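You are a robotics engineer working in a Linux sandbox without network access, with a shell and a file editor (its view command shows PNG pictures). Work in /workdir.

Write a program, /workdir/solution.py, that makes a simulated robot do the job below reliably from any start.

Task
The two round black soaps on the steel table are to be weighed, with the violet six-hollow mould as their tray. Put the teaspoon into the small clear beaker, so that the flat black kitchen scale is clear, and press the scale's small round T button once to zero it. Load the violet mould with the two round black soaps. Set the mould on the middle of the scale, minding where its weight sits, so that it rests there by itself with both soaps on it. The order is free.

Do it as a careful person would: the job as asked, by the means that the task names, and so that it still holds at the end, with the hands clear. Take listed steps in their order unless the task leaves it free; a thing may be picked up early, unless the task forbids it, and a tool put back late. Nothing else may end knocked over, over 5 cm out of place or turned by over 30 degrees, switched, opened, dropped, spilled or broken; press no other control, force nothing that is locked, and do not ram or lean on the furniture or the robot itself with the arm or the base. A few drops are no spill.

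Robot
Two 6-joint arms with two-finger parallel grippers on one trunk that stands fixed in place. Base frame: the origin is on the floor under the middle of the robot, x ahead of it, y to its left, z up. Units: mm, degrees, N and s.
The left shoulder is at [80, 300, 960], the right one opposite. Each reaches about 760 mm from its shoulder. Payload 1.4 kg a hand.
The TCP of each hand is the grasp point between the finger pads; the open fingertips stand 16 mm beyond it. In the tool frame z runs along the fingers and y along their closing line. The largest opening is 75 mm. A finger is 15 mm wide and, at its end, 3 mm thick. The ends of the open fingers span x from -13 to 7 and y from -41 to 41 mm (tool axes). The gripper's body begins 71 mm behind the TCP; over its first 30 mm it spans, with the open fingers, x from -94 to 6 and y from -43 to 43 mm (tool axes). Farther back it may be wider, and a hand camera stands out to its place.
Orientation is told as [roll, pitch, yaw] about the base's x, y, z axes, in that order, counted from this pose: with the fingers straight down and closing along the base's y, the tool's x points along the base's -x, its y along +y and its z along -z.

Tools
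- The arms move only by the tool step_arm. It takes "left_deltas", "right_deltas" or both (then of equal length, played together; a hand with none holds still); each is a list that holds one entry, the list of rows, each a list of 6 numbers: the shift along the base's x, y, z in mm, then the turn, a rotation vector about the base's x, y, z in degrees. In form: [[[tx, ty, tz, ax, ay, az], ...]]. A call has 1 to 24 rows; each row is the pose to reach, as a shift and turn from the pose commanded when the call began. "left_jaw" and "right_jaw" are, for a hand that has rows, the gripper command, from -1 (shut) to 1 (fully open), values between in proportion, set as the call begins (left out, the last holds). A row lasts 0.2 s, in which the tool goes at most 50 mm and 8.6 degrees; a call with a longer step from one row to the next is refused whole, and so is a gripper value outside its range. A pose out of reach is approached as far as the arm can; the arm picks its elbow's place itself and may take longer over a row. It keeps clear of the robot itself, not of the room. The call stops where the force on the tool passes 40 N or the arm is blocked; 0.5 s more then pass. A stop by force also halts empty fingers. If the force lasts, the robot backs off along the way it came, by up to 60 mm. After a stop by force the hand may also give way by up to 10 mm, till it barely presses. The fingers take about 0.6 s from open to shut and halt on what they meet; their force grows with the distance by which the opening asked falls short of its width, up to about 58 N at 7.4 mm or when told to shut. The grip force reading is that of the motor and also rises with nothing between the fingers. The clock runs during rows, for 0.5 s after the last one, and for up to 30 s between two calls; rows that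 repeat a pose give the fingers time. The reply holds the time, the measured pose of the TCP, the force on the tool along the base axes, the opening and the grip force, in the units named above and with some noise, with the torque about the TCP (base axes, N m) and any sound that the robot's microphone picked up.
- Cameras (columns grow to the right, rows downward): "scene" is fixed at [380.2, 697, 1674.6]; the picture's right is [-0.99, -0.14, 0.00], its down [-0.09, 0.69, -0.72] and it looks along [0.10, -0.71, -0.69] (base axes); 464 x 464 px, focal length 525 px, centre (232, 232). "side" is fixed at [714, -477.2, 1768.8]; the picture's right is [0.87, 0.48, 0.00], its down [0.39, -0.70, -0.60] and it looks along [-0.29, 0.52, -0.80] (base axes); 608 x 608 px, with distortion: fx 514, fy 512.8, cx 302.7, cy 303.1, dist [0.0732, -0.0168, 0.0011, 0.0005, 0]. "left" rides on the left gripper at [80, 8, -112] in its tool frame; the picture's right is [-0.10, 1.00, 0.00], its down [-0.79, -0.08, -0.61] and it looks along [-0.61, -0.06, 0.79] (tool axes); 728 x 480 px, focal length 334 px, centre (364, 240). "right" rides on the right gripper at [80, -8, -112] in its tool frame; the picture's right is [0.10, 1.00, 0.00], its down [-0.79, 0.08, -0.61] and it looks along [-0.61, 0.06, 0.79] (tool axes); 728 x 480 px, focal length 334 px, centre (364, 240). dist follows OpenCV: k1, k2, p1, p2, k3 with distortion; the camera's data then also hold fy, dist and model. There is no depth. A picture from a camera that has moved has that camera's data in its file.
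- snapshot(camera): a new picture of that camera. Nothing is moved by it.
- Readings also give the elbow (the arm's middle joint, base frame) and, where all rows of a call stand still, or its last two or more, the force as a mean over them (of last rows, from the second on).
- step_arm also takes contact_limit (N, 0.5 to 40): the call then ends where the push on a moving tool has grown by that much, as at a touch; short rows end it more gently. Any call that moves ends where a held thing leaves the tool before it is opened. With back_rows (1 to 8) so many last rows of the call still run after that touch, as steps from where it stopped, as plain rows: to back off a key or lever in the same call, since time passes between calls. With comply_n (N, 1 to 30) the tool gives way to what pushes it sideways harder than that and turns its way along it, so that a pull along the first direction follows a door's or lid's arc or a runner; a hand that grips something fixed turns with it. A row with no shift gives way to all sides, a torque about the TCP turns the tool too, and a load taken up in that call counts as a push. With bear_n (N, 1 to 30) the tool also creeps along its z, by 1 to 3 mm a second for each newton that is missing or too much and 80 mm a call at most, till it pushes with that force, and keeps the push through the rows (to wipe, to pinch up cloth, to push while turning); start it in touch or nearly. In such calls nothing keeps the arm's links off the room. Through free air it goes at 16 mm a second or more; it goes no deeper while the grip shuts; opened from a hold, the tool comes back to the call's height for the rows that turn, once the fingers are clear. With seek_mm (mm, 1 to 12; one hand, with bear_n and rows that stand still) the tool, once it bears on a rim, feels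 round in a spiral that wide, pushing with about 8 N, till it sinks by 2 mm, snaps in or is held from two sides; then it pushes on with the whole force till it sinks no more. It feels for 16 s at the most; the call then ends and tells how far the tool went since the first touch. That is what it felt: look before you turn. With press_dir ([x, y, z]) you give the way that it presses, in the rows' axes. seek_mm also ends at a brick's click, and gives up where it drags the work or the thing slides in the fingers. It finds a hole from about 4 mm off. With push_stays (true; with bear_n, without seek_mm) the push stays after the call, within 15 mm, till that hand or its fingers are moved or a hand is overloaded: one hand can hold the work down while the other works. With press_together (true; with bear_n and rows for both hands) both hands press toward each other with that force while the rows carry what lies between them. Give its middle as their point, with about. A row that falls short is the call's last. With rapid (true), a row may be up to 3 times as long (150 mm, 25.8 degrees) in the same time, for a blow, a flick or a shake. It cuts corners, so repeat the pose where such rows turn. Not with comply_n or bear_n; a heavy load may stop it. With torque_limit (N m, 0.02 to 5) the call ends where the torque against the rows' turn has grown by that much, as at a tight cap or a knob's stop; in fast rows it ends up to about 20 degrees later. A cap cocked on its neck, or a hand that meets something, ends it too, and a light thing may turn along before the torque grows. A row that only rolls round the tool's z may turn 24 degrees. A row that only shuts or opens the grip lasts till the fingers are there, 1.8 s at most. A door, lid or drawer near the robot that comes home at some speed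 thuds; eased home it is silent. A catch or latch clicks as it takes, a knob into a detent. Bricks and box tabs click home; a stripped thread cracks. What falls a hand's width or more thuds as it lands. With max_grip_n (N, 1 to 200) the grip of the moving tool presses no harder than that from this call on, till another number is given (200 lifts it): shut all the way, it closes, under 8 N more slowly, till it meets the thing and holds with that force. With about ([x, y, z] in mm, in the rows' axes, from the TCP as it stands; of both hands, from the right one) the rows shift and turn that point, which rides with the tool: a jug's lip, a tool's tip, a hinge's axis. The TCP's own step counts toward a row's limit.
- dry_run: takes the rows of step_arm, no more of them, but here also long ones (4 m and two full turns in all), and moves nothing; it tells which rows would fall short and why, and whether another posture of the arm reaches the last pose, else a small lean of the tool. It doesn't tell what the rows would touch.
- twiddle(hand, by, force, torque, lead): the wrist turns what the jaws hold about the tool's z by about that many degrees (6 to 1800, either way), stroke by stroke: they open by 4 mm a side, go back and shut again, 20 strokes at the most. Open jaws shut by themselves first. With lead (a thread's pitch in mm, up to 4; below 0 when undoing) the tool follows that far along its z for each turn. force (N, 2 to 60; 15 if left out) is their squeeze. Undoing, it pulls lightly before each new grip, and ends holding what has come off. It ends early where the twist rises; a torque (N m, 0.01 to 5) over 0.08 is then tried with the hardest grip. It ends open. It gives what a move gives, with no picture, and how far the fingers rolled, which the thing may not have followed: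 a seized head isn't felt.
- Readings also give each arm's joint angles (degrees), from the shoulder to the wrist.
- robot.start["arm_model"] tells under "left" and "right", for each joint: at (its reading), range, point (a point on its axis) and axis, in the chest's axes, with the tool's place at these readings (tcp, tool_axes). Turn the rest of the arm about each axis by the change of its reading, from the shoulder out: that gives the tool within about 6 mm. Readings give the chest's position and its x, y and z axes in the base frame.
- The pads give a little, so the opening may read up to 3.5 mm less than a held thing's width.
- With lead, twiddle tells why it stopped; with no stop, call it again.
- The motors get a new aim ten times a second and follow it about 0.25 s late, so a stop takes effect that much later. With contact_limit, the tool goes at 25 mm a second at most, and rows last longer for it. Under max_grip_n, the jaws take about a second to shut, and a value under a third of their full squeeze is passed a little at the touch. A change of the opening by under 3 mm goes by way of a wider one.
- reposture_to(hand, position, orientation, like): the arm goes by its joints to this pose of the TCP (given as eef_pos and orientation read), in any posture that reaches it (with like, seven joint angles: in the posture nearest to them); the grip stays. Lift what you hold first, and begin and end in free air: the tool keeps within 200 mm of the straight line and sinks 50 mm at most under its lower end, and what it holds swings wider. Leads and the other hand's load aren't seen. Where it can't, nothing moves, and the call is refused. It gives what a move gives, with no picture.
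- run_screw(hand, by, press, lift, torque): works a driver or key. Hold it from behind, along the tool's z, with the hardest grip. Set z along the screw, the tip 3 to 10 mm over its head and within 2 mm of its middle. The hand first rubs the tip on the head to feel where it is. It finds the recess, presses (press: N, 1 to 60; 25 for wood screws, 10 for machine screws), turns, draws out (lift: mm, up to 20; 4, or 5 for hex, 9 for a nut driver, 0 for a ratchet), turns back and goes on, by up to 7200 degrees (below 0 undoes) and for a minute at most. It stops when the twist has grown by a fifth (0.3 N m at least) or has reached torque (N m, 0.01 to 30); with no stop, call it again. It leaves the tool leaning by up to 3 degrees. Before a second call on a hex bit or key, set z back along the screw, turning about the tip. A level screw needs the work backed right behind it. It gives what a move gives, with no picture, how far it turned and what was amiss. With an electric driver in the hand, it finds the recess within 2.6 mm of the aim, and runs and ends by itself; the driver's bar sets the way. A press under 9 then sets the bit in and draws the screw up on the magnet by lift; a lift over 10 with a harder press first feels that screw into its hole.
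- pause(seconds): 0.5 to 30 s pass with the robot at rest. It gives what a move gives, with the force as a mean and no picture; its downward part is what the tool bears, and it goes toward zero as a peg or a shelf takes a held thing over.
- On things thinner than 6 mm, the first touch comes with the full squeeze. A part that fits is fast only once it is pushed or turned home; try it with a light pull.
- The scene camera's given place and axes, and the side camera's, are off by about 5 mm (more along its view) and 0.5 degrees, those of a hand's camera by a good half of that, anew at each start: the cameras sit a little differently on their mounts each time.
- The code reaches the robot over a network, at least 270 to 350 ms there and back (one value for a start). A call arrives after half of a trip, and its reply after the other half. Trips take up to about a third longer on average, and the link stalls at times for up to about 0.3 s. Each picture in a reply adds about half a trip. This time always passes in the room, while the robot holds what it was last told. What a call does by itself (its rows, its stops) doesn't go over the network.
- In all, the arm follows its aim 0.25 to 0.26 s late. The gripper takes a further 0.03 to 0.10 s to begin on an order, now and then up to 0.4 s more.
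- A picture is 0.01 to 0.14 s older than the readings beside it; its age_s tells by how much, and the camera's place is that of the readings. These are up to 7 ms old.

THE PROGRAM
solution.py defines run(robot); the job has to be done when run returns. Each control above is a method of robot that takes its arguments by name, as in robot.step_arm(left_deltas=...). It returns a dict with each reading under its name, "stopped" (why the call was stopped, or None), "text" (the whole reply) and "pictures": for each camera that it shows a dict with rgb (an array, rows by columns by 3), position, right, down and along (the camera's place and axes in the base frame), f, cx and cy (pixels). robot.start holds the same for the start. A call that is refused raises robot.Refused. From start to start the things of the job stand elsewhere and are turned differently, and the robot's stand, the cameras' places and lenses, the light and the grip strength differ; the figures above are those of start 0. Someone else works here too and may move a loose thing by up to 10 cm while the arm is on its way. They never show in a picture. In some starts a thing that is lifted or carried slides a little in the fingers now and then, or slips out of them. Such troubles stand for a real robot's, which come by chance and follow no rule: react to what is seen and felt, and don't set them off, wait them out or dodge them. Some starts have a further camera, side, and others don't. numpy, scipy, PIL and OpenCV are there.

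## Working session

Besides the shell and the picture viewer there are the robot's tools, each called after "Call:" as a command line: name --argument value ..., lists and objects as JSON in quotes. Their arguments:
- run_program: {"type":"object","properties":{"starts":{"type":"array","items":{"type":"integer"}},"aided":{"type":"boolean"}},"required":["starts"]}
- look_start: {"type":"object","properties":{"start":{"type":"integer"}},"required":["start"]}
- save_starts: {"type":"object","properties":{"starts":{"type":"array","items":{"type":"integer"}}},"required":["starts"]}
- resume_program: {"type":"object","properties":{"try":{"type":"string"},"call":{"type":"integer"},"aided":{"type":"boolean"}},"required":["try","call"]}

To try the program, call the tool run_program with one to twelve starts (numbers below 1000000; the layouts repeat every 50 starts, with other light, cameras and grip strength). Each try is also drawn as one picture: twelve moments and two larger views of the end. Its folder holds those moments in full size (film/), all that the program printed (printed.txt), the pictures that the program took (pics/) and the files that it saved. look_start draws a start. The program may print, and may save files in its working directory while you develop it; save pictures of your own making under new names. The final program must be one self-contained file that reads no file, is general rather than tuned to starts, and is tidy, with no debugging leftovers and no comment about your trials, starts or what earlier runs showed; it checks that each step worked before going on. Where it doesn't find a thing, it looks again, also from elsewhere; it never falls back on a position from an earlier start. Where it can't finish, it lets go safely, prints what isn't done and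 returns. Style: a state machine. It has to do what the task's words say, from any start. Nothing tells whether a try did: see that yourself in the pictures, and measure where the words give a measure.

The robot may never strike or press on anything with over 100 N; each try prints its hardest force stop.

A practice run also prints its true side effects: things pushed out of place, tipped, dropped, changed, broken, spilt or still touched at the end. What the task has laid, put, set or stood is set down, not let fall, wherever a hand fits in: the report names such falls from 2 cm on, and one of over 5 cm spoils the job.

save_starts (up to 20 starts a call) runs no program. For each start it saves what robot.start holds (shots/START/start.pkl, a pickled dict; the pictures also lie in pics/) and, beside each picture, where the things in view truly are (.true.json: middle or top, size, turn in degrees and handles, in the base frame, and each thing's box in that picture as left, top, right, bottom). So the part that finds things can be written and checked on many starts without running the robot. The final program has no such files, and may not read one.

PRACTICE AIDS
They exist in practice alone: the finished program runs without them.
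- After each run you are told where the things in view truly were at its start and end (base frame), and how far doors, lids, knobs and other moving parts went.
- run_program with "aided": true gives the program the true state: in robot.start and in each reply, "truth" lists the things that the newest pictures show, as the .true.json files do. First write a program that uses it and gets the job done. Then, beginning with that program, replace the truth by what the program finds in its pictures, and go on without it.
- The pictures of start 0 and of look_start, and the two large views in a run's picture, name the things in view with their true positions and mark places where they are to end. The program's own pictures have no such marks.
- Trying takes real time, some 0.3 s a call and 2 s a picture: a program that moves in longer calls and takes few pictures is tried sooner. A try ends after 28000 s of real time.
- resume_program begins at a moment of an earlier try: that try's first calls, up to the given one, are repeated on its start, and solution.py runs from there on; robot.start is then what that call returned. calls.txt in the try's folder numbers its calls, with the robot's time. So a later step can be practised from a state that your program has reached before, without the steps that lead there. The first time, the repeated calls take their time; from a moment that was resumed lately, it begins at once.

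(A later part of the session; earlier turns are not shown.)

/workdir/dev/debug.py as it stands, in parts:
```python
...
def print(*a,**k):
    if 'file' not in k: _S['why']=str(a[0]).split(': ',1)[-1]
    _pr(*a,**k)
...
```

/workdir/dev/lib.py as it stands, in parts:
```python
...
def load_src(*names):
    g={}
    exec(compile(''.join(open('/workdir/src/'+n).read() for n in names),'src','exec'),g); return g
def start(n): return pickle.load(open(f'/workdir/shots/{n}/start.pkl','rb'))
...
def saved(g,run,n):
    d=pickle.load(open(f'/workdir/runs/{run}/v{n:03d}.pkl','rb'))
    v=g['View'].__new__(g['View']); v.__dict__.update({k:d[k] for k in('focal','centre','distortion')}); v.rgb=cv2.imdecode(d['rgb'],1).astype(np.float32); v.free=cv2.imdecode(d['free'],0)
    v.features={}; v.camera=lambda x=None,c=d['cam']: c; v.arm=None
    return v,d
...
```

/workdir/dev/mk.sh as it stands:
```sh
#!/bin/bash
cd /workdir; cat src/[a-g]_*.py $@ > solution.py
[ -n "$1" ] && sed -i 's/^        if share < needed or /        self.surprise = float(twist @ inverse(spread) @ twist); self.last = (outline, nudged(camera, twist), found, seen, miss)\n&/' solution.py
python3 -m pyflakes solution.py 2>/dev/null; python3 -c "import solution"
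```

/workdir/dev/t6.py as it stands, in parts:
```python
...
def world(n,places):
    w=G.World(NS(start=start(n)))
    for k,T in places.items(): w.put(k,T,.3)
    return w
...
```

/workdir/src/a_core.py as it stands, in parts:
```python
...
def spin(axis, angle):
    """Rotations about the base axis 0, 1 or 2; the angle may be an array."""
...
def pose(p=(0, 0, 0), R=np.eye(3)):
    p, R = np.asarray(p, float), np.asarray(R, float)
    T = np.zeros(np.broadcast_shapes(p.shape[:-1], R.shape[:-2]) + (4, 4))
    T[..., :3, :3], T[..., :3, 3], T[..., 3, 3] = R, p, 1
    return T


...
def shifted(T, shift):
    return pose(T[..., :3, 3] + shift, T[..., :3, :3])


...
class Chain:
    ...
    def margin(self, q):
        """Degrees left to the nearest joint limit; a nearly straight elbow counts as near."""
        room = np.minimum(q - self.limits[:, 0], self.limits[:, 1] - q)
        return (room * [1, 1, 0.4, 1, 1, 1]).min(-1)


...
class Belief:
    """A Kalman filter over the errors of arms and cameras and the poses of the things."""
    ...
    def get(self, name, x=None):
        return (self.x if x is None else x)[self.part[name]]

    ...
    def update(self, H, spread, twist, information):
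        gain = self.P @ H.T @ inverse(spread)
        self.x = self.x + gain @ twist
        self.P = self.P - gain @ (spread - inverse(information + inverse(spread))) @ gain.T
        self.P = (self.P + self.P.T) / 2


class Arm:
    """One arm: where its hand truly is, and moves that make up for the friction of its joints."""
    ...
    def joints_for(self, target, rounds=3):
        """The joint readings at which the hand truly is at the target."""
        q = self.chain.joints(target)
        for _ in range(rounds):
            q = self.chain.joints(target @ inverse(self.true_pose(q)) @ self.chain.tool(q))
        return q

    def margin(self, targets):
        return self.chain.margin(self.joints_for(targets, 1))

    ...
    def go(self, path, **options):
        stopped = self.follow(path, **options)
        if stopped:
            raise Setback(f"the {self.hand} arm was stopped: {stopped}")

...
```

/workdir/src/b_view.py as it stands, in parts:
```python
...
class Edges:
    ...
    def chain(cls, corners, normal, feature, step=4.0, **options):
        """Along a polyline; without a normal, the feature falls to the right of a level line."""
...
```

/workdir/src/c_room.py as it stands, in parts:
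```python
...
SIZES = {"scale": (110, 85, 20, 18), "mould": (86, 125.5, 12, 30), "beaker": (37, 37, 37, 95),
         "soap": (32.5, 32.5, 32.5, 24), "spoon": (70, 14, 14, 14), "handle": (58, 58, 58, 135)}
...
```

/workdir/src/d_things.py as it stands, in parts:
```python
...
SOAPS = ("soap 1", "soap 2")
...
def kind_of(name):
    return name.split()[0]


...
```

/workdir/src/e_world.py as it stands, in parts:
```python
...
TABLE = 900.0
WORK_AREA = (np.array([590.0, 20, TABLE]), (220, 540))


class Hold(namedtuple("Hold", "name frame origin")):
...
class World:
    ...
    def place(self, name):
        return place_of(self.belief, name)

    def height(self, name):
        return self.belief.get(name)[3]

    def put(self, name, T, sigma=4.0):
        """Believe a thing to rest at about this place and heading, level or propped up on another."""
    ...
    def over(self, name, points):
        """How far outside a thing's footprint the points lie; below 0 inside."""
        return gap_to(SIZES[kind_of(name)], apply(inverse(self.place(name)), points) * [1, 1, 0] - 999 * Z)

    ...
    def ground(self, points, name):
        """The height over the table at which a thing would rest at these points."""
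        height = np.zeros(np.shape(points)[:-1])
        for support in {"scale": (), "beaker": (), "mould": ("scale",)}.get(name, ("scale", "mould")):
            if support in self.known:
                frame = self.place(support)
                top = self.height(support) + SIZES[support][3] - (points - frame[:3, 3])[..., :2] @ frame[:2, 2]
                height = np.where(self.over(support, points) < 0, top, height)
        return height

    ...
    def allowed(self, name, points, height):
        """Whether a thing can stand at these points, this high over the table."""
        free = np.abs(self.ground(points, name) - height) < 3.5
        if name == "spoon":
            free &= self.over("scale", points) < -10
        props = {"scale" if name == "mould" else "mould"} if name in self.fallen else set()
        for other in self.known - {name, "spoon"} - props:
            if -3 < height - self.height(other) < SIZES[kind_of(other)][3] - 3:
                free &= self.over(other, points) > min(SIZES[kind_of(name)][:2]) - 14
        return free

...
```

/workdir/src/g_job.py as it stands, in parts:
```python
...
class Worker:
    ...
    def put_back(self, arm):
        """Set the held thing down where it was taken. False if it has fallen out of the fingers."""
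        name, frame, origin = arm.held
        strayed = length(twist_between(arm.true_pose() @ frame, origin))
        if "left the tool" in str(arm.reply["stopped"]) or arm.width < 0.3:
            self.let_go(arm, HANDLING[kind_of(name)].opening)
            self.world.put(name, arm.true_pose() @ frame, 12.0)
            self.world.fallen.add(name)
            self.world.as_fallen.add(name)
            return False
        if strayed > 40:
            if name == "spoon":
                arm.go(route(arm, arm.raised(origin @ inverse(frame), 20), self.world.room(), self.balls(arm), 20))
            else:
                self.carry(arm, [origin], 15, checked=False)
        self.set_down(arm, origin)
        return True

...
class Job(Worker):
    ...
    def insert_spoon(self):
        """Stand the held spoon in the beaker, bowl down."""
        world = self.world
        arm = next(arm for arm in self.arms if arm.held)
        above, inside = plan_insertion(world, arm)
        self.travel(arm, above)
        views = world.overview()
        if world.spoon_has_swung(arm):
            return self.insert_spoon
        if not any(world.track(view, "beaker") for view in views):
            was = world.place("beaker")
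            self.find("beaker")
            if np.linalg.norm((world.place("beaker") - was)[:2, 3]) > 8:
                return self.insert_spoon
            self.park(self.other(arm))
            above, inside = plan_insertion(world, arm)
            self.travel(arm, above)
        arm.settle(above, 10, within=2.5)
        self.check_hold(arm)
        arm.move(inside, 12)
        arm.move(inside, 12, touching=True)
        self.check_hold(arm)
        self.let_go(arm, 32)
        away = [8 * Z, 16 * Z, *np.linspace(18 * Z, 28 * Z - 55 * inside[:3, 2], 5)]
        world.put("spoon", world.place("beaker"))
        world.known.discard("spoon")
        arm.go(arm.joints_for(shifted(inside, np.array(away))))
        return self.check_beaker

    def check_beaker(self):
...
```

```bash
cd /workdir/dev; cat t6.py | head -40; cat > /tmp/r.py <<'E'
import sys; sys.path.insert(0,'/workdir/dev')
from lib import *
from types import SimpleNamespace as NS
g=load_src('a_core.py','b_view.py','c_room.py','d_things.py','e_world.py','f_plans.py','g_job.py'); G=NS(**g)
v,d=saved(g,'048_start251',21)
T=d['arms']['left'][0]; print(T.round(2))
b=G.Belief(); a=G.Arm(NS(start=start(1)),b,'left')
T=T.copy(); T[:3,3]=[460,437,1009]; Z=G.Z
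away=[0*Z,8 * Z, 16 * Z, *np.linspace(18 * Z, 28 * Z - 55 * T[:3, 2], 5)]
q=a.joints_for(G.shifted(T,np.array(away))); print(q, a.chain.margin(q)); print(a.chain.limits)
E
python3 /tmp/r.py; grep -B3 "steps farther" ../runs/016_start4/printed.txt
```

```text
from lib import *
from types import SimpleNamespace as NS
g=load_src(*sorted(os.listdir('/workdir/src'))); G=NS(**g)
def world(n,places):
    w=G.World(NS(start=start(n)))
    for k,T in places.items(): w.put(k,T,.3)
    return w
if __name__=='__main__':
    v,d=saved(g,'029_start23',48)
    w=world(23,{k:d['places'][k] for k in G.THINGS}); w.fallen.add('spoon'); w.faint.add('spoon')
    goal=G.beaker_spot(w,40.); print(goal)
    print(G.plan_beaker(w,goal))
    b=w.place('beaker')
    for sh in ([-16,37,0],[-24,55,0],[-40,90,0],[-150,0,0]):
        w.put('beaker',G.shifted(b,sh))
        try: r=G.plan_spoon(w,[]); print(sh,r[0].hand,r[2],r[4] is None)
        except G.Setback as e: print(sh,e)
[[   0.     0.6    0.8  462. ]
 [   0.     0.8   -0.6  435. ]
 [  -1.     0.     0.  1121.2]
 [   0.     0.     0.     1. ]]
[[  41.8   17.3  112.9  -44.7   81.9   -1.7]
 [  41.8   16.1  112.3  -42.8   81.9   -1.7]
 [  41.8   14.9  111.5  -40.9   81.9   -1.7]
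 [  41.8   14.7  111.3  -40.4   81.9   -1.7]
 [  44.    14.3  111.6  -41.5   84.    -2.9]
 [  46.1   14.2  111.9  -44.4   86.2   -5.5]
 [  48.3   16.   112.4  -55.9   88.3  -15. ]
 [  50.5   42.2   76.1 -170.3   89.1 -140.5]] [  6.1   6.1   6.1   6.1   4.    1.8  -0.3 -96.1]
[[-120.   120. ]
 [ -88.   118. ]
 [  10.   161.2]
 [ -74.2  101.8]
 [ -88.    88. ]
 [-118.   118. ]]
insert_spoon: the beaker is not where it was
insert_spoon: the beaker is not where it was
insert_spoon: the beaker is not where it was
clear_scale: row 1 steps farther than a row can; nothing moved
clear_scale: row 1 steps farther than a row can; nothing moved
clear_scale: row 1 steps farther than a row can; nothing moved
clear_scale: row 1 steps farther than a row can; nothing moved
```

```bash
cd /workdir; for f in runs/03[5-9]_*/log.txt runs/04*/log.txt; do grep -A1 "jaw 32 " $f | grep -v jaw | grep -o "mg -\?[0-9]*" ; done | sort -k2 -n | uniq -c | head -12; echo; grep -H "mg -[0-9]" runs/03[5-9]_*/log.txt runs/04*/log.txt | awk '{for(i=1;i<=NF;i++) if($i=="mg" && $(i+1)<-3) print}' | cut -c1-170 | head -30
```

```text
      1 mg -2
      1 mg 1
      3 mg 3
      1 mg 4
      2 mg 6
      6 mg 8
      4 mg 9
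      4 mg 10
      4 mg 11
      2 mg 12
      4 mg 13
      2 mg 14
```

```bash
cd /workdir/dev; ./p <<'E'
sub('e_world.py',
'''WORK_AREA = (np.array([590.0, 20, TABLE]), (220, 540))
''','''WORK_AREA = (np.array([590.0, 20, TABLE]), (220, 540))
SUPPORTS = {"scale": (), "beaker": (), "mould": ("scale",), "soap": ("scale", "mould"), "spoon": ("scale", "mould")}
''',
'''        for support in {"scale": (), "beaker": (), "mould": ("scale",)}.get(name, ("scale", "mould")):
''','''        for support in SUPPORTS[kind_of(name)]:
''',
'''                free &= self.over(other, points) > min(SIZES[kind_of(name)][:2]) - 14
''','''                beside = self.over(other, points)
                on_top = (beside < 0) & (other in SUPPORTS[kind_of(name)])
                free &= on_top | (beside > min(SIZES[kind_of(name)][:2]) - 14)
''')
sub('g_job.py',
'''            self.world.fallen.add(name)
            self.world.as_fallen.add(name)
''','''            self.world.fallen.update({name}, SOAPS if name == "mould" else ())
            self.world.as_fallen.add(name)
''',
'''        away = [8 * Z, 16 * Z, *np.linspace(18 * Z, 28 * Z - 55 * inside[:3, 2], 5)]
        world.put("spoon", world.place("beaker"))
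        world.known.discard("spoon")
        arm.go(arm.joints_for(shifted(inside, np.array(away))))
''','''        world.put("spoon", world.place("beaker"))
        world.known.discard("spoon")
        away = shifted(inside, np.array([8 * Z, 16 * Z, *np.linspace(18 * Z, 28 * Z - 55 * inside[:3, 2], 5)]))
        arm.go(arm.joints_for(away[np.minimum.accumulate(arm.margin(away)) > 0]))
''')
E
cat drops.py inject.py; cat > /tmp/r2.py <<'E'
import sys; sys.path.insert(0,'/workdir/dev')
from t6 import *
w=world(1,{'scale':G.pose([570,150,900],G.spin(2,0))})
w.put('mould',G.pose([579,-39,900],G.spin(2,5)),.3); print(w.belief.get('mould'))
for y in (-82,-8):
    p=np.array([[590.,y,900]]); h=6*np.round(w.ground(p,'soap 2')/6)[0]; print(y,w.ground(p,'soap 2'),h,h-w.height('mould'),w.allowed('soap 2',p,h))
a=w.arms['left']; print(a.joints_for(np.zeros((0,4,4))).shape)
E
python3 /tmp/r2.py
```

```text
built

DROPS={"soap":1,"mould":2}; SPAN={"soap":(.6,1),"mould":(.1,1),"spoon":(.2,1)}; FAKE=.5

import os
_rng=np.random.default_rng(int.from_bytes(os.urandom(4),'little')); _left=dict(DROPS); _step=Arm.step
def _drop(s,rows,**k):
    kind=s.held and kind_of(s.held.name)
    if kind and _left.get(kind,0)>0 and len(rows)>=9 and np.linalg.norm(rows[-1][:2])>(50 if kind!='mould' else 110) and 'jaw' not in k:
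        _left[kind]-=1; n=max(int(len(rows)*_rng.uniform(*SPAN[kind])),1)
        r=_step(s,rows[:n],**k)
        if r: return r
        _step(s,[rows[n-1]*0]*3,jaw=min(s.width+30,75)); _step(s,[np.zeros(6)]*3,jaw=min(s.width,75)); _log('   !! DROP',kind,n,len(rows))
        if kind=='mould' and _rng.random()<FAKE: s.clicks+=1; _log('   !! FAKECLICK')
        s.reply=dict(s.reply,stopped='the held thing left the tool'); return s.reply['stopped']
    return _step(s,rows,**k)
Arm.step=_drop
[579.  -39.    5.   10.   -0.2   4.5]
-82 [36.6] 36.0 25.982584661347865 [ True]
-8 [42.4] 42.0 31.982584661347865 [ True]
(0, 6)
```

```bash
cd /workdir; cat > dev/drops.py <<'E'

DROPS={"mould":2}; SPAN={"soap":(.6,1),"mould":(.1,1),"spoon":(.2,1)}; FAKE=0.
E
dev/mk.sh dev/debug.py dev/drops.py dev/inject.py
```

```text
(no output)
```

Call:
run_program --starts '[101,103,107,112,119,124,128,133,137,141,145,148]' --aided true

```text
start 101: the program ran to its end; ended at 376 s after 219 calls; force stops 0; side effects: none; picture: runs/049_start101/film.png
truly, at the start (base frame, mm): teaspoon middle [622.0, 109.0, 925.0], turned -156.0 degrees; lab beaker middle [455.0, 442.0, 947.0], turned 13.0 degrees; kitchen scale tare button middle [484.0, 95.0, 919.0], slid to -0.0 (shut 0.0, open 2.0); round charcoal soap middle [480.0, -280.0, 912.0], turned -90.0 degrees; left violet soap mould middle [520.0, -80.0, 915.0], turned 0.0 degrees; round charcoal soap middle [600.0, -280.0, 912.0], turned -90.0 degrees; kitchen scale pan top [588.0, 150.0, 918.0], turned -90.0 degrees; kitchen scale middle [570.0, 150.0, 909.0], turned -90.0 degrees
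truly, at the end (base frame, mm): teaspoon middle [472.0, 428.0, 970.0], turned 135.0 degrees; lab beaker middle [455.0, 441.0, 947.0], turned 13.0 degrees; kitchen scale tare button middle [484.0, 95.0, 919.0], slid to -0.0 (shut 0.0, open 2.0); round charcoal soap middle [602.0, 116.0, 960.0], turned -58.0 degrees; left violet soap mould middle [587.0, 151.0, 933.0], turned 10.0 degrees; round charcoal soap middle [591.0, 188.0, 960.0], turned -52.0 degrees; kitchen scale pan top [588.0, 150.0, 918.0], turned -90.0 degrees; kitchen scale middle [570.0, 150.0, 909.0], turned -90.0 degrees
truly, parts that move: kitchen scale tare button slides from 0 (shut) to 2 (open) mm: -0 at the start, -0 to 2 on the way, -0 at the end
set_mould: the left arm was stopped: the held thing left the tool
set_mould: the left arm was stopped: the held thing left the tool
Done.

start 103: the program ran to its end; ended at 558 s after 325 calls; force stops 0; side effects: none; picture: runs/049_start103/film.png
truly, at the start (base frame, mm): teaspoon middle [556.0, 98.0, 925.0], turned -174.0 degrees; lab beaker middle [467.0, 223.0, 947.0], turned -140.0 degrees; kitchen scale tare button middle [484.0, -5.0, 919.0], slid to -0.0 (shut 0.0, open 2.0); round charcoal soap middle [480.0, -380.0, 912.0], turned -90.0 degrees; left violet soap mould middle [520.0, -180.0, 915.0], turned 0.0 degrees; round charcoal soap middle [600.0, -380.0, 912.0], turned -90.0 degrees; kitchen scale pan top [588.0, 50.0, 918.0], turned -90.0 degrees; kitchen scale middle [570.0, 50.0, 909.0], turned -90.0 degrees
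truly, at the end (base frame, mm): teaspoon middle [486.0, 230.0, 971.0], turned -153.0 degrees; lab beaker middle [467.0, 223.0, 947.0], turned -140.0 degrees; kitchen scale tare button middle [484.0, -5.0, 919.0], slid to -0.0 (shut 0.0, open 2.0); round charcoal soap middle [601.0, 24.0, 960.0], turned -44.0 degrees; left violet soap mould middle [583.0, 48.0, 933.0], turned 9.0 degrees; round charcoal soap middle [593.0, 88.0, 960.0], turned -42.0 degrees; kitchen scale pan top [588.0, 50.0, 918.0], turned -90.0 degrees; kitchen scale middle [570.0, 50.0, 909.0], turned -90.0 degrees
truly, parts that move: kitchen scale tare button slides from 0 (shut) to 2 (open) mm: -0 at the start, -0 to 2 on the way, -0 at the end
load_soap: the soap 1 is not where it was
load_soap: the right arm was stopped: stopped in row 8 (right hand): the held thing left the tool; the commanded pose is now the measured one
set_mould: the right arm was stopped: the held thing left the tool
set_mould: the right arm was stopped: the held thing left the tool
set_mould: the mould is not held well (10.3 mm)
recover: the right arm was stopped: stopped in row 2 (right hand): the held thing left the tool; the commanded pose is now the measured one
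set_mould: the mould is not held well (0.3 mm)
recover: the left arm was stopped: stopped in row 1 (left hand): the held thing left the tool; the commanded pose is now the measured one
Done.

start 107: the program ran to its end; ended at 340 s after 199 calls; force stops 0; side effects: none; picture: runs/049_start107/film.png
truly, at the start (base frame, mm): teaspoon middle [639.0, 108.0, 925.0], turned -54.0 degrees; lab beaker middle [523.0, 353.0, 947.0], turned 65.0 degrees; kitchen scale tare button middle [484.0, 45.0, 919.0], slid to -0.0 (shut 0.0, open 2.0); round charcoal soap middle [480.0, -330.0, 912.0], turned -90.0 degrees; left violet soap mould middle [520.0, -130.0, 915.0], turned 0.0 degrees; round charcoal soap middle [600.0, -330.0, 912.0], turned -90.0 degrees; kitchen scale pan top [588.0, 100.0, 918.0], turned -90.0 degrees; kitchen scale middle [570.0, 100.0, 909.0], turned -90.0 degrees
truly, at the end (base frame, mm): teaspoon middle [518.0, 349.0, 964.0], turned 43.0 degrees; lab beaker middle [523.0, 353.0, 947.0], turned 65.0 degrees; kitchen scale tare button middle [484.0, 45.0, 919.0], slid to -0.0 (shut 0.0, open 2.0); round charcoal soap middle [602.0, 68.0, 960.0], turned -45.0 degrees; left violet soap mould middle [585.0, 100.0, 933.0], turned 10.0 degrees; round charcoal soap middle [588.0, 140.0, 960.0], turned -53.0 degrees; kitchen scale pan top [588.0, 100.0, 918.0], turned -90.0 degrees; kitchen scale middle [570.0, 100.0, 909.0], turned -90.0 degrees
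truly, parts that move: kitchen scale tare button slides from 0 (shut) to 2 (open) mm: -0 at the start, -0 to 2 on the way, -0 at the end; blender's run key slides from 0 (shut) to 2 (open) mm: -0 at the start, -0 to -0 on the way, -0 at the end
set_mould: the left arm was stopped: the held thing left the tool
set_mould: the right arm was stopped: the held thing left the tool
Done.

start 112: the program ran to its end; ended at 292 s after 170 calls; force stops 0; side effects: none; picture: runs/049_start112/film.png
truly, at the start (base frame, mm): teaspoon middle [517.0, 135.0, 925.0], turned -96.0 degrees; lab beaker middle [553.0, 381.0, 947.0], turned 151.0 degrees; kitchen scale tare button middle [484.0, 45.0, 919.0], slid to -0.0 (shut 0.0, open 2.0); round charcoal soap middle [480.0, -330.0, 912.0], turned -90.0 degrees; left violet soap mould middle [520.0, -130.0, 915.0], turned 0.0 degrees; round charcoal soap middle [600.0, -330.0, 912.0], turned -90.0 degrees; kitchen scale pan top [588.0, 100.0, 918.0], turned -90.0 degrees; kitchen scale middle [570.0, 100.0, 909.0], turned -90.0 degrees
truly, at the end (base frame, mm): teaspoon middle [562.0, 403.0, 971.0], turned -106.0 degrees; lab beaker middle [553.0, 381.0, 947.0], turned 151.0 degrees; kitchen scale tare button middle [484.0, 45.0, 919.0], slid to -0.0 (shut 0.0, open 2.0); round charcoal soap middle [604.0, 63.0, 960.0], turned -45.0 degrees; left violet soap mould middle [586.0, 100.0, 933.0], turned 11.0 degrees; round charcoal soap middle [587.0, 141.0, 960.0], turned -52.0 degrees; kitchen scale pan top [588.0, 100.0, 918.0], turned -90.0 degrees; kitchen scale middle [570.0, 100.0, 909.0], turned -90.0 degrees
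truly, parts that move: kitchen scale tare button slides from 0 (shut) to 2 (open) mm: -0 at the start, -0 to 2 on the way, -0 at the end
set_mould: the left arm was stopped: the held thing left the tool
Done.

start 119: the program ran to its end; ended at 389 s after 235 calls; force stops 0; side effects: none; picture: runs/049_start119/film.png
truly, at the start (base frame, mm): teaspoon middle [609.0, 124.0, 925.0], turned -158.0 degrees; lab beaker middle [497.0, 397.0, 947.0], turned -146.0 degrees; kitchen scale tare button middle [484.0, 45.0, 919.0], slid to -0.0 (shut 0.0, open 2.0); round charcoal soap middle [480.0, -330.0, 912.0], turned -90.0 degrees; left violet soap mould middle [520.0, -130.0, 915.0], turned 0.0 degrees; round charcoal soap middle [600.0, -330.0, 912.0], turned -90.0 degrees; kitchen scale pan top [588.0, 100.0, 918.0], turned -90.0 degrees; kitchen scale middle [570.0, 100.0, 909.0], turned -90.0 degrees
truly, at the end (base frame, mm): teaspoon middle [511.0, 385.0, 969.0], turned 141.0 degrees; lab beaker middle [498.0, 397.0, 947.0], turned -146.0 degrees; kitchen scale tare button middle [484.0, 45.0, 919.0], slid to -0.0 (shut 0.0, open 2.0); round charcoal soap middle [601.0, 65.0, 960.0], turned -62.0 degrees; left violet soap mould middle [582.0, 98.0, 933.0], turned 8.0 degrees; round charcoal soap middle [589.0, 137.0, 960.0], turned -53.0 degrees; kitchen scale pan top [588.0, 100.0, 918.0], turned -90.0 degrees; kitchen scale middle [570.0, 100.0, 909.0], turned -90.0 degrees
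truly, parts that move: kitchen scale tare button slides from 0 (shut) to 2 (open) mm: -0 at the start, -0 to 2 on the way, -0 at the end
set_mould: the right arm was stopped: the held thing left the tool
set_mould: the left arm was stopped: the held thing left the tool
Done.

start 124: the program ran to its end; ended at 292 s after 169 calls; force stops 0; side effects: none; picture: runs/049_start124/film.png
truly, at the start (base frame, mm): teaspoon middle [522.0, 119.0, 925.0], turned -48.0 degrees; lab beaker middle [604.0, 351.0, 947.0], turned -91.0 degrees; kitchen scale tare button middle [484.0, 45.0, 919.0], slid to -0.0 (shut 0.0, open 2.0); round charcoal soap middle [480.0, -330.0, 912.0], turned -90.0 degrees; left violet soap mould middle [520.0, -130.0, 915.0], turned 0.0 degrees; round charcoal soap middle [600.0, -330.0, 912.0], turned -90.0 degrees; kitchen scale pan top [588.0, 100.0, 918.0], turned -90.0 degrees; kitchen scale middle [570.0, 100.0, 909.0], turned -90.0 degrees
truly, at the end (base frame, mm): teaspoon middle [607.0, 359.0, 963.0], turned -82.0 degrees; lab beaker middle [604.0, 351.0, 947.0], turned -91.0 degrees; kitchen scale tare button middle [484.0, 45.0, 919.0], slid to -0.0 (shut 0.0, open 2.0); round charcoal soap middle [603.0, 63.0, 960.0], turned -51.0 degrees; left violet soap mould middle [583.0, 96.0, 933.0], turned 9.0 degrees; round charcoal soap middle [590.0, 134.0, 960.0], turned -54.0 degrees; kitchen scale pan top [588.0, 100.0, 918.0], turned -90.0 degrees; kitchen scale middle [570.0, 100.0, 909.0], turned -90.0 degrees
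truly, parts that move: kitchen scale tare button slides from 0 (shut) to 2 (open) mm: -0 at the start, -0 to 2 on the way, -0 at the end; induction plate heat dial turns from 210 (shut) to 0 (open) degrees: 210 at the start, 210 to 210 on the way, 210 at the end
set_mould: the left arm was stopped: the held thing left the tool
Done.

start 128: the program ran to its end; ended at 318 s after 190 calls; force stops 0; side effects: none; picture: runs/049_start128/film.png
truly, at the start (base frame, mm): teaspoon middle [576.0, 123.0, 925.0], turned 165.0 degrees; lab beaker middle [608.0, 314.0, 947.0], turned 141.0 degrees; kitchen scale tare button middle [434.0, 45.0, 919.0], slid to -0.0 (shut 0.0, open 2.0); round charcoal soap middle [430.0, -330.0, 912.0], turned -90.0 degrees; left violet soap mould middle [470.0, -130.0, 915.0], turned 0.0 degrees; round charcoal soap middle [550.0, -330.0, 912.0], turned -90.0 degrees; kitchen scale pan top [538.0, 100.0, 918.0], turned -90.0 degrees; kitchen scale middle [520.0, 100.0, 909.0], turned -90.0 degrees; splash goggles middle [716.0, 491.0, 919.0], turned -87.0 degrees
truly, at the end (base frame, mm): teaspoon middle [625.0, 303.0, 969.0], turned 134.0 degrees; lab beaker middle [609.0, 314.0, 947.0], turned 141.0 degrees; round charcoal soap middle [551.0, 62.0, 960.0], turned -48.0 degrees; left violet soap mould middle [534.0, 99.0, 933.0], turned 10.0 degrees; round charcoal soap middle [540.0, 142.0, 960.0], turned -50.0 degrees; kitchen scale pan top [538.0, 100.0, 918.0], turned -90.0 degrees; kitchen scale middle [520.0, 100.0, 909.0], turned -90.0 degrees
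truly, parts that move: kitchen scale tare button slides from 0 (shut) to 2 (open) mm: -0 at the start, -0 to 2 on the way, -0 at the end; blender's run key slides from 0 (shut) to 2 (open) mm: -0 at the start, -0 to -0 on the way, -0 at the end; induction plate heat dial turns from 210 (shut) to 0 (open) degrees: 210 at the start, 210 to 210 on the way, 210 at the end
set_mould: the left arm was stopped: the held thing left the tool
Done.

start 133: the program ran to its end; ended at 464 s after 260 calls; force stops 0; side effects: none; picture: runs/049_start133/film.png
truly, at the start (base frame, mm): teaspoon middle [627.0, 84.0, 925.0], turned 142.0 degrees; lab beaker middle [534.0, 327.0, 947.0], turned -7.0 degrees; kitchen scale tare button middle [534.0, 45.0, 919.0], slid to -0.0 (shut 0.0, open 2.0); round charcoal soap middle [530.0, -330.0, 912.0], turned -90.0 degrees; left violet soap mould middle [570.0, -130.0, 915.0], turned 0.0 degrees; round charcoal soap middle [650.0, -330.0, 912.0], turned -90.0 degrees; kitchen scale pan top [638.0, 100.0, 918.0], turned -90.0 degrees; kitchen scale middle [620.0, 100.0, 909.0], turned -90.0 degrees; splash goggles middle [816.0, 491.0, 919.0], turned -87.0 degrees
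truly, at the end (base frame, mm): teaspoon middle [549.0, 346.0, 971.0], turned -128.0 degrees; lab beaker middle [534.0, 327.0, 947.0], turned -7.0 degrees; kitchen scale tare button middle [534.0, 45.0, 919.0], slid to -0.0 (shut 0.0, open 2.0); round charcoal soap middle [652.0, 61.0, 960.0], turned -58.0 degrees; left violet soap mould middle [635.0, 99.0, 933.0], turned 9.0 degrees; round charcoal soap middle [639.0, 139.0, 960.0], turned -55.0 degrees; kitchen scale pan top [638.0, 100.0, 918.0], turned -90.0 degrees; kitchen scale middle [620.0, 100.0, 909.0], turned -90.0 degrees
truly, parts that move: kitchen scale tare button slides from 0 (shut) to 2 (open) mm: -0 at the start, -0 to 2 on the way, -0 at the end; blender's run key slides from 0 (shut) to 2 (open) mm: -0 at the start, -0 to -0 on the way, -0 at the end
insert_spoon: the beaker is out of reach with this grip
set_mould: the left arm was stopped: the held thing left the tool
set_mould: the right arm was stopped: the held thing left the tool
Done.

start 137: the program ran to its end; ended at 491 s after 292 calls; force stops 1, the hardest at 40 N; side effects: none; picture: runs/049_start137/film.png
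truly, at the start (base frame, mm): teaspoon middle [611.0, 130.0, 925.0], turned 168.0 degrees; lab beaker middle [632.0, 272.0, 947.0], turned -88.0 degrees; kitchen scale tare button middle [484.0, 45.0, 919.0], slid to -0.0 (shut 0.0, open 2.0); round charcoal soap middle [480.0, -330.0, 912.0], turned -90.0 degrees; left violet soap mould middle [520.0, -130.0, 915.0], turned 0.0 degrees; round charcoal soap middle [600.0, -330.0, 912.0], turned -90.0 degrees; kitchen scale pan top [588.0, 100.0, 918.0], turned -90.0 degrees; kitchen scale middle [570.0, 100.0, 909.0], turned -90.0 degrees
truly, at the end (base frame, mm): teaspoon middle [648.0, 258.0, 970.0], turned 135.0 degrees; lab beaker middle [632.0, 272.0, 947.0], turned -88.0 degrees; kitchen scale tare button middle [484.0, 45.0, 919.0], slid to -0.0 (shut 0.0, open 2.0); round charcoal soap middle [619.0, 83.0, 960.0], turned -37.0 degrees; left violet soap mould middle [588.0, 103.0, 933.0], turned 35.0 degrees; round charcoal soap middle [581.0, 137.0, 960.0], turned -25.0 degrees; kitchen scale pan top [588.0, 100.0, 918.0], turned -90.0 degrees; kitchen scale middle [570.0, 100.0, 909.0], turned -90.0 degrees
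truly, parts that move: kitchen scale tare button slides from 0 (shut) to 2 (open) mm: -0 at the start, -0 to 2 on the way, -0 at the end; induction plate heat dial turns from 210 (shut) to 0 (open) degrees: 210 at the start, 210 to 210 on the way, 210 at the end
clear_scale: the left arm was stopped: stopped in row 3 (left hand): the force on the tool passed its limit at 40 N (the readings are from after the stop); the commanded pose is now the measured one
set_mould: the left arm was stopped: stopped in row 8 (left hand): the held thing left the tool; the commanded pose is now the measured one
set_mould: the right arm was stopped: the held thing left the tool
set_mould: the right arm was stopped: the held thing left the tool
set_mould: the mould is not held well (0.0 mm)
Done.

start 141: the program ran to its end; ended at 287 s after 169 calls; force stops 0; side effects: none; picture: runs/049_start141/film.png
truly, at the start (base frame, mm): teaspoon middle [596.0, 32.0, 925.0], turned -94.0 degrees; lab beaker middle [565.0, 299.0, 947.0], turned -91.0 degrees; kitchen scale tare button middle [434.0, -5.0, 919.0], slid to -0.0 (shut 0.0, open 2.0); round charcoal soap middle [430.0, -380.0, 912.0], turned -90.0 degrees; left violet soap mould middle [470.0, -180.0, 915.0], turned 0.0 degrees; round charcoal soap middle [550.0, -380.0, 912.0], turned -90.0 degrees; kitchen scale pan top [538.0, 50.0, 918.0], turned -90.0 degrees; kitchen scale middle [520.0, 50.0, 909.0], turned -90.0 degrees; splash goggles middle [716.0, 441.0, 919.0], turned -87.0 degrees
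truly, at the end (base frame, mm): teaspoon middle [563.0, 276.0, 971.0], turned 70.0 degrees; lab beaker middle [565.0, 299.0, 947.0], turned -91.0 degrees; kitchen scale tare button middle [434.0, -5.0, 919.0], slid to -0.0 (shut 0.0, open 2.0); round charcoal soap middle [553.0, 13.0, 960.0], turned -43.0 degrees; left violet soap mould middle [534.0, 47.0, 933.0], turned 10.0 degrees; round charcoal soap middle [539.0, 85.0, 960.0], turned -50.0 degrees; kitchen scale pan top [538.0, 50.0, 918.0], turned -90.0 degrees; kitchen scale middle [520.0, 50.0, 909.0], turned -90.0 degrees; splash goggles middle [716.0, 441.0, 919.0], turned -87.0 degrees
truly, parts that move: kitchen scale tare button slides from 0 (shut) to 2 (open) mm: -0 at the start, -0 to 2 on the way, -0 at the end; induction plate heat dial turns from 210 (shut) to 0 (open) degrees: 210 at the start, 210 to 210 on the way, 210 at the end
set_mould: the right arm was stopped: the held thing left the tool
Done.

start 145: the program ran to its end; ended at 382 s after 214 calls; force stops 0; side effects: none; picture: runs/049_start145/film.png
truly, at the start (base frame, mm): teaspoon middle [678.0, 110.0, 925.0], turned -55.0 degrees; lab beaker middle [616.0, 305.0, 947.0], turned 9.0 degrees; kitchen scale tare button middle [534.0, 45.0, 919.0], slid to -0.0 (shut 0.0, open 2.0); round charcoal soap middle [530.0, -330.0, 912.0], turned -90.0 degrees; left violet soap mould middle [570.0, -130.0, 915.0], turned 0.0 degrees; round charcoal soap middle [650.0, -330.0, 912.0], turned -90.0 degrees; kitchen scale pan top [638.0, 100.0, 918.0], turned -90.0 degrees; kitchen scale middle [620.0, 100.0, 909.0], turned -90.0 degrees; splash goggles middle [816.0, 491.0, 919.0], turned -87.0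 degrees
truly, at the end (base frame, mm): teaspoon middle [636.0, 321.0, 971.0], turned -142.0 degrees; lab beaker middle [616.0, 305.0, 947.0], turned 9.0 degrees; kitchen scale tare button middle [534.0, 45.0, 919.0], slid to -0.0 (shut 0.0, open 2.0); round charcoal soap middle [652.0, 61.0, 960.0], turned -62.0 degrees; left violet soap mould middle [635.0, 94.0, 933.0], turned 8.0 degrees; round charcoal soap middle [638.0, 134.0, 960.0], turned -57.0 degrees; kitchen scale pan top [638.0, 100.0, 918.0], turned -90.0 degrees; kitchen scale middle [620.0, 100.0, 909.0], turned -90.0 degrees
truly, parts that move: kitchen scale tare button slides from 0 (shut) to 2 (open) mm: -0 at the start, -0 to 2 on the way, -0 at the end; blender's run key slides from 0 (shut) to 2 (open) mm: -0 at the start, -0 to -0 on the way, -0 at the end
insert_spoon: the beaker is out of reach with this grip
set_mould: the right arm was stopped: the held thing left the tool
Done.

start 148: the program ran to its end; ended at 335 s after 195 calls; force stops 0; side effects: none; picture: runs/049_start148/film.png
truly, at the start (base frame, mm): teaspoon middle [521.0, 97.0, 925.0], turned 12.0 degrees; lab beaker middle [459.0, 334.0, 947.0], turned -6.0 degrees; kitchen scale tare button middle [434.0, 45.0, 919.0], slid to -0.0 (shut 0.0, open 2.0); round charcoal soap middle [430.0, -330.0, 912.0], turned -90.0 degrees; left violet soap mould middle [470.0, -130.0, 915.0], turned 0.0 degrees; round charcoal soap middle [550.0, -330.0, 912.0], turned -90.0 degrees; kitchen scale pan top [538.0, 100.0, 918.0], turned -90.0 degrees; kitchen scale middle [520.0, 100.0, 909.0], turned -90.0 degrees; splash goggles middle [716.0, 491.0, 919.0], turned -87.0 degrees
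truly, at the end (base frame, mm): teaspoon middle [470.0, 354.0, 971.0], turned -106.0 degrees; lab beaker middle [459.0, 334.0, 947.0], turned -6.0 degrees; kitchen scale tare button middle [434.0, 45.0, 919.0], slid to -0.0 (shut 0.0, open 2.0); round charcoal soap middle [554.0, 66.0, 960.0], turned -38.0 degrees; left violet soap mould middle [535.0, 97.0, 933.0], turned 10.0 degrees; round charcoal soap middle [540.0, 137.0, 960.0], turned -50.0 degrees; kitchen scale pan top [538.0, 100.0, 918.0], turned -90.0 degrees; kitchen scale middle [520.0, 100.0, 909.0], turned -90.0 degrees
truly, parts that move: kitchen scale tare button slides from 0 (shut) to 2 (open) mm: -0 at the start, -0 to 2 on the way, -0 at the end; blender's run key slides from 0 (shut) to 2 (open) mm: -0 at the start, -0 to -0 on the way, -0 at the end
set_mould: the left arm was stopped: the held thing left the tool
set_mould: the right arm was stopped: the held thing left the tool
Done.
```

```bash
cd /workdir; dev/mk.sh; diff solution.py dev/final_047.py; for n in 133 145; do echo "== $n"; grep -B12 -A8 "recover the beaker is out" runs/049_start$n/log.txt | cut -c1-210; done; echo "== 137"; grep -B14 -A6 "passed its limit" runs/049_start137/log.txt | cut -c1-200 | head -30
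```

```text
858d857
< SUPPORTS = {"scale": (), "beaker": (), "mould": ("scale",), "soap": ("scale", "mould"), "spoon": ("scale", "mould")}
922c921
<         for support in SUPPORTS[kind_of(name)]:
---
>         for support in {"scale": (), "beaker": (), "mould": ("scale",)}.get(name, ("scale", "mould")):
1006,1008c1005
<                 beside = self.over(other, points)
<                 on_top = (beside < 0) & (other in SUPPORTS[kind_of(name)])
<                 free &= on_top | (beside > min(SIZES[kind_of(name)][:2]) - 14)
---
>                 free &= self.over(other, points) > min(SIZES[kind_of(name)][:2]) - 14
1573c1570
<             self.world.fallen.update({name}, SOAPS if name == "mould" else ())
---
>             self.world.fallen.add(name)
1730a1728
>         away = [8 * Z, 16 * Z, *np.linspace(18 * Z, 28 * Z - 55 * inside[:3, 2], 5)]
1733,1734c1731
<         away = shifted(inside, np.array([8 * Z, 16 * Z, *np.linspace(18 * Z, 28 * Z - 55 * inside[:3, 2], 5)]))
<         arm.go(arm.joints_for(away[np.minimum.accumulate(arm.margin(away)) > 0]))
---
>         arm.go(arm.joints_for(shifted(inside, np.array(away))))
== 133
  99.8 c50    l 3r [571. 138. 946.] tilt 22 miss [ 0.1 -0.2 -1.8] 0.4 w 26.6 F 8 mg 6 
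  99.8 c51   pic 19 left
  99.8 c51       ok scale 103/114=0.90 s9 err [2.2 2.5] 0
  99.8 c51       ok spoon 78/83=0.94 s0 err [1.7 1.9] 1
 101.7 c52    l 1r [571. 139. 946.] tilt 22 miss [ 0.1 -0.  -2.6] 0.3 w 26.6 F 8 mg 10 
 102.9 c53    l 1r [570. 139. 948.] tilt 22 miss [-1.1  0.4 -0.9] 0.5 w 26.6 F 2 mg 10 
 104.2 c54    l 1r [572. 139. 949.] tilt 22 miss [0.6 0.7 0.3] 0.2 w 26.6 F 2 mg 9 
 105.8 c55    l 3r [571. 139. 940.] tilt 23 miss [ 0.3 -0.1  4.9] 0.7 w 26.6 F 8 mg 10 T
 107.2 c56    l 2r [572. 138. 938.] tilt 23 miss [ 0.5 -0.3  7.8] 1.0 w 18.3 F 7 mg 11 T
 109.9 c57    l jaw 0 -> 2.3
 111.5 c58    l 3r [573. 139. 965.] tilt 24 miss [0.5 0.3 2.8] 0.6 w 2.3 F 8 mg 9 
 111.5 c58 ===== insert_spoon 
 111.5 c58 ===== recover the beaker is out of reach with this grip
 111.5 c58  -- set_down left
 112.9 c59    l 2r [572. 139. 969.] tilt 23 miss [ 0.5 -0.1  3.7] 0.6 w 2.3 F 6 mg 7 
 115.5 c60    l 8r [572. 138. 938.] tilt 23 miss [ 1.  -0.8  0.7] 0.3 w 2.3 F 6 mg 8 T
 116.8 c61    l 1r [572. 138. 938.] tilt 23 miss [ 0.7 -0.4  1.4] 0.4 w 2.3 F 2 mg 11 T
 118.8 c62    l jaw 26 -> 26.2
 120.7 c63    l 4r [569. 139. 989.] tilt 23 miss [-0.3  0.8 -1.1] 0.2 w 26.2 F 3 mg 4 
 122.5 c64    l 4r [ 538.  148. 1037.] tilt 23 miss [ 0.5 -1.3 -2.4] 0.7 w 26.2 F 2 mg 4 
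 125.6 c65    l 10r [ 286.  340. 1071.] tilt 12 miss [-3.  -0.3  5. ] 0.5 w 74.7 F 6 mg 4 
== 145
  52.0 c28       ok spoon 86/100=0.86 s1 err [-0.4 -0.7] 1
  54.2 c29    l 3r [659. 130. 948.] tilt 44 miss [ 0.5 -0.   0.3] 0.0 w 25.9 F 3 mg 6 
  54.2 c30   pic 15 left
  54.2 c30       ok mould 48/48=1.00 s2 err [-3.2  1.1] -0
  54.2 c30       NO scale 29/71=0.41 s0 err [-1.8  0.4] 0
  54.2 c30       ok spoon 67/91=0.74 s0 err [-0.4 -0.6] 1
  56.1 c31    l 1r [659. 130. 947.] tilt 44 miss [-0.2  0.1 -0.2] 0.1 w 25.9 F 2 mg 7 
  57.8 c32    l 3r [661. 129. 940.] tilt 45 miss [ 2.7 -1.3  5.7] 0.9 w 25.9 F 4 mg 8 T
  60.1 c33    l 3r [664. 128. 938.] tilt 46 miss [ 5.  -2.   8.9] 1.8 w 18.8 F 12 mg 9 T
  62.8 c34    l jaw 0 -> 2.4
  64.5 c35    l 3r [666. 131. 960.] tilt 46 miss [ 0.6  0.9 -2.5] 0.3 w 2.4 F 6 mg 6 
  64.5 c35 ===== insert_spoon 
  64.5 c35 ===== recover the beaker is out of reach with this grip
  64.5 c35  -- set_down left
  65.9 c36    l 2r [660. 130. 959.] tilt 44 miss [ 1.4 -0.3 -1.3] 0.1 w 2.4 F 3 mg 6 
  68.1 c37    l 6r [664. 128. 939.] tilt 45 miss [ 5.5 -2.3  2.2] 1.0 w 2.4 F 10 mg 6 T
  69.6 c38    l 2r [664. 128. 938.] tilt 45 miss [ 5.  -2.1  3. ] 1.1 w 2.4 F 8 mg 9 T
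  71.7 c39    l jaw 26 -> 25.7
  73.5 c40    l 4r [655. 132. 975.] tilt 44 miss [  0.7   0.  -15.4] 1.7 w 26.1 F 2 mg 4  [-0.  -2.1  1.3 -0.9 -0.   0.1] [-0.1 -0.6  0.4 -0.4 -0.2  0. ]
  75.5 c41    l 4r [ 628.  141. 1030.] tilt 44 miss [-1.6  1.6  4.6] 0.2 w 26.1 F 8 mg 4 
  79.0 c42    l 12r [ 277.  344. 1074.] tilt 13 miss [-6.1  0.7  6.8] 0.3 w 74.5 F 4 mg 4 
== 137
  40.4 c26       ok soap 1 41/53=0.77 s0 err [-2.7 -3.5]
  40.4 c26       NO soap 2 13/14=0.93 s1 err [-2.9 -3.1]
  40.4 c26       ok beaker 76/105=0.72 s0 err [-0.4 -3. ]
  40.4 c26       cand spoon [(0.8, [612.0, 127.0, 918.0]), (0.35, [523.0, 130.0, 918.0]), (0.32, [488.0, 60.0, 918.0])]
  40.4 c26       ok spoon 95/100=0.95 s0 err [ 1.1 -3.1] 0
  40.4 c26 ===== clear_scale 
  40.4 c26    PLAN along,flip,pitch,lean [-20, 180, 40, 0] skew 0 relay 
  40.4 c26  -- take left spoon
  49.7 c27    l 5r [622. 124. 983.] tilt 40 miss [ 0.9 -1.2 -0.6] 0.2 w 25.8 F 8 mg 5 
  49.7 c28   pic 14 left
  49.7 c28       NO mould 17/20=0.85 s6 err [-2.8 -2.5] -0
  49.7 c28       ok scale 70/72=0.97 s6 err [-1.6 -2.8] 0
  49.7 c28       NO beaker 5/34=0.15 s0 err [-1.3 -3.2]
  49.7 c28       ok spoon 74/77=0.96 s1 err [ 0.5 -3. ] 1
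  51.8 c29    !! stopped in row 3 (left hand): the force on the tool passed its limit at 40 N (the readings are from after the stop); the commanded pose is now the measured one []
  51.8 c29    l 2r [625. 122. 936.] tilt 39 miss [ 1.2 -3.1 -8. ] 1.2 w 25.8 F 1 mg 8 
  51.8 c29 ===== recover the left arm was stopped: stopped in row 3 (left hand): the force on the tool passed its limit at 40 N (the readings are from after the stop); the commanded pose is now the me
  53.6 c30    l 4r [614. 126. 987.] tilt 39 miss [0.2 0.5 1.6] 0.1 w 25.8 F 13 mg 5 
  57.1 c31    l 12r [ 285.  342. 1072.] tilt 12 miss [0.4 2.3 4.9] 0.0 w 74.5 F 4 mg 4 
  57.1 c32   pic 15 scene
  57.1 c33   pic 16 side
  57.1 c33       ok mould 270/294=0.92 s0 err [-3.1 -2.7] 0
  57.1 c33       ok scale 131/133=0.98 s2 err [-1.3 -2.4] 0
```

```bash
cd /workdir; grep -n "=====\|!!\|jaw\| -- " runs/049_start103/log.txt | cut -c1-170 | sed -n '/set_mould/,$p' | head -70
```

```text
418: 318.8 c178 ===== set_mould 
431: 318.8 c180  -- find beaker
439: 323.2 c182 ===== move_mould 
441: 325.9 c183  -- take right mould
458: 339.1 c192    r jaw 0 -> 19.4
459: 339.1 c192  -- carry right
462: 348.6 c197    !! DROP mould 3 18
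464: 348.6 c197 ===== recover the right arm was stopped: the held thing left the tool
465: 350.6 c198    r jaw 56 -> 56.1
476: 355.6 c202  -- find mould
482: 359.5 c204  -- find scale
483: 359.5 c204  -- find soap 1
491: 361.6 c206  -- find soap 2
498: 364.9 c208 ===== set_mould 
509: 364.9 c210 ===== move_mould 
510: 364.9 c210  -- take right mould
527: 382.8 c221    r jaw 0 -> 18.7
528: 382.8 c221  -- carry right
531: 392.7 c226    !! DROP mould 8 12
533: 392.7 c226 ===== recover the right arm was stopped: the held thing left the tool
534: 394.7 c227    r jaw 56 -> 55.8
545: 400.1 c231  -- find mould
550: 405.2 c233  -- find scale
551: 405.2 c233  -- find soap 1
560: 412.6 c236  -- find soap 2
567: 415.4 c238 ===== set_mould 
579: 415.4 c240 ===== move_mould 
580: 415.4 c240  -- take right mould
595: 428.8 c248    r jaw 0 -> 19.9
596: 428.8 c248  -- carry right
599: 432.1 c250 ===== recover the mould is not held well (10.3 mm)
600: 432.1 c250  -- carry right
601: 433.2 c251    !! stopped in row 2 (right hand): the held thing left the tool; the commanded pose is now the measured one []
603: 433.2 c251 ===== recover the right arm was stopped: stopped in row 2 (right hand): the held thing left the tool; the commanded pose is now the measured one
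604: 435.5 c252    r jaw 56 -> 56.3
614: 439.2 c255  -- find mould
619: 444.0 c257  -- find scale
620: 444.0 c257  -- find soap 1
627: 446.1 c259  -- find soap 2
637: 454.3 c262 ===== set_mould 
647: 454.3 c264 ===== move_mould 
649: 460.1 c265  -- take left mould
669: 479.8 c278    l jaw 0 -> 19.8
670: 479.8 c278  -- carry left
672: 481.8 c279 ===== recover the mould is not held well (0.3 mm)
673: 481.8 c279  -- carry left
674: 482.8 c280    !! stopped in row 1 (left hand): the held thing left the tool; the commanded pose is now the measured one []
676: 482.8 c280 ===== recover the left arm was stopped: stopped in row 1 (left hand): the held thing left the tool; the commanded pose is now the measured one
677: 485.1 c281    l jaw 56 -> 55.7
688: 491.1 c285  -- find mould
693: 495.9 c287  -- find scale
694: 495.9 c287  -- find soap 1
703: 503.3 c290  -- find soap 2
712: 511.5 c293 ===== set_mould 
725: 511.5 c295 ===== move_mould 
726: 511.5 c295  -- take left mould
744: 529.1 c306    l jaw 0 -> 19.4
745: 529.1 c306  -- carry left
754: 534.1 c311  -- set_down left
758: 543.8 c315    l jaw 56 -> 55.7
760: 545.6 c316 ===== inspect 
761: 545.6 c316  -- find mould
768: 548.1 c318  -- find soap 1
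775: 550.2 c320  -- find soap 2
781: 552.4 c322  -- find beaker
```

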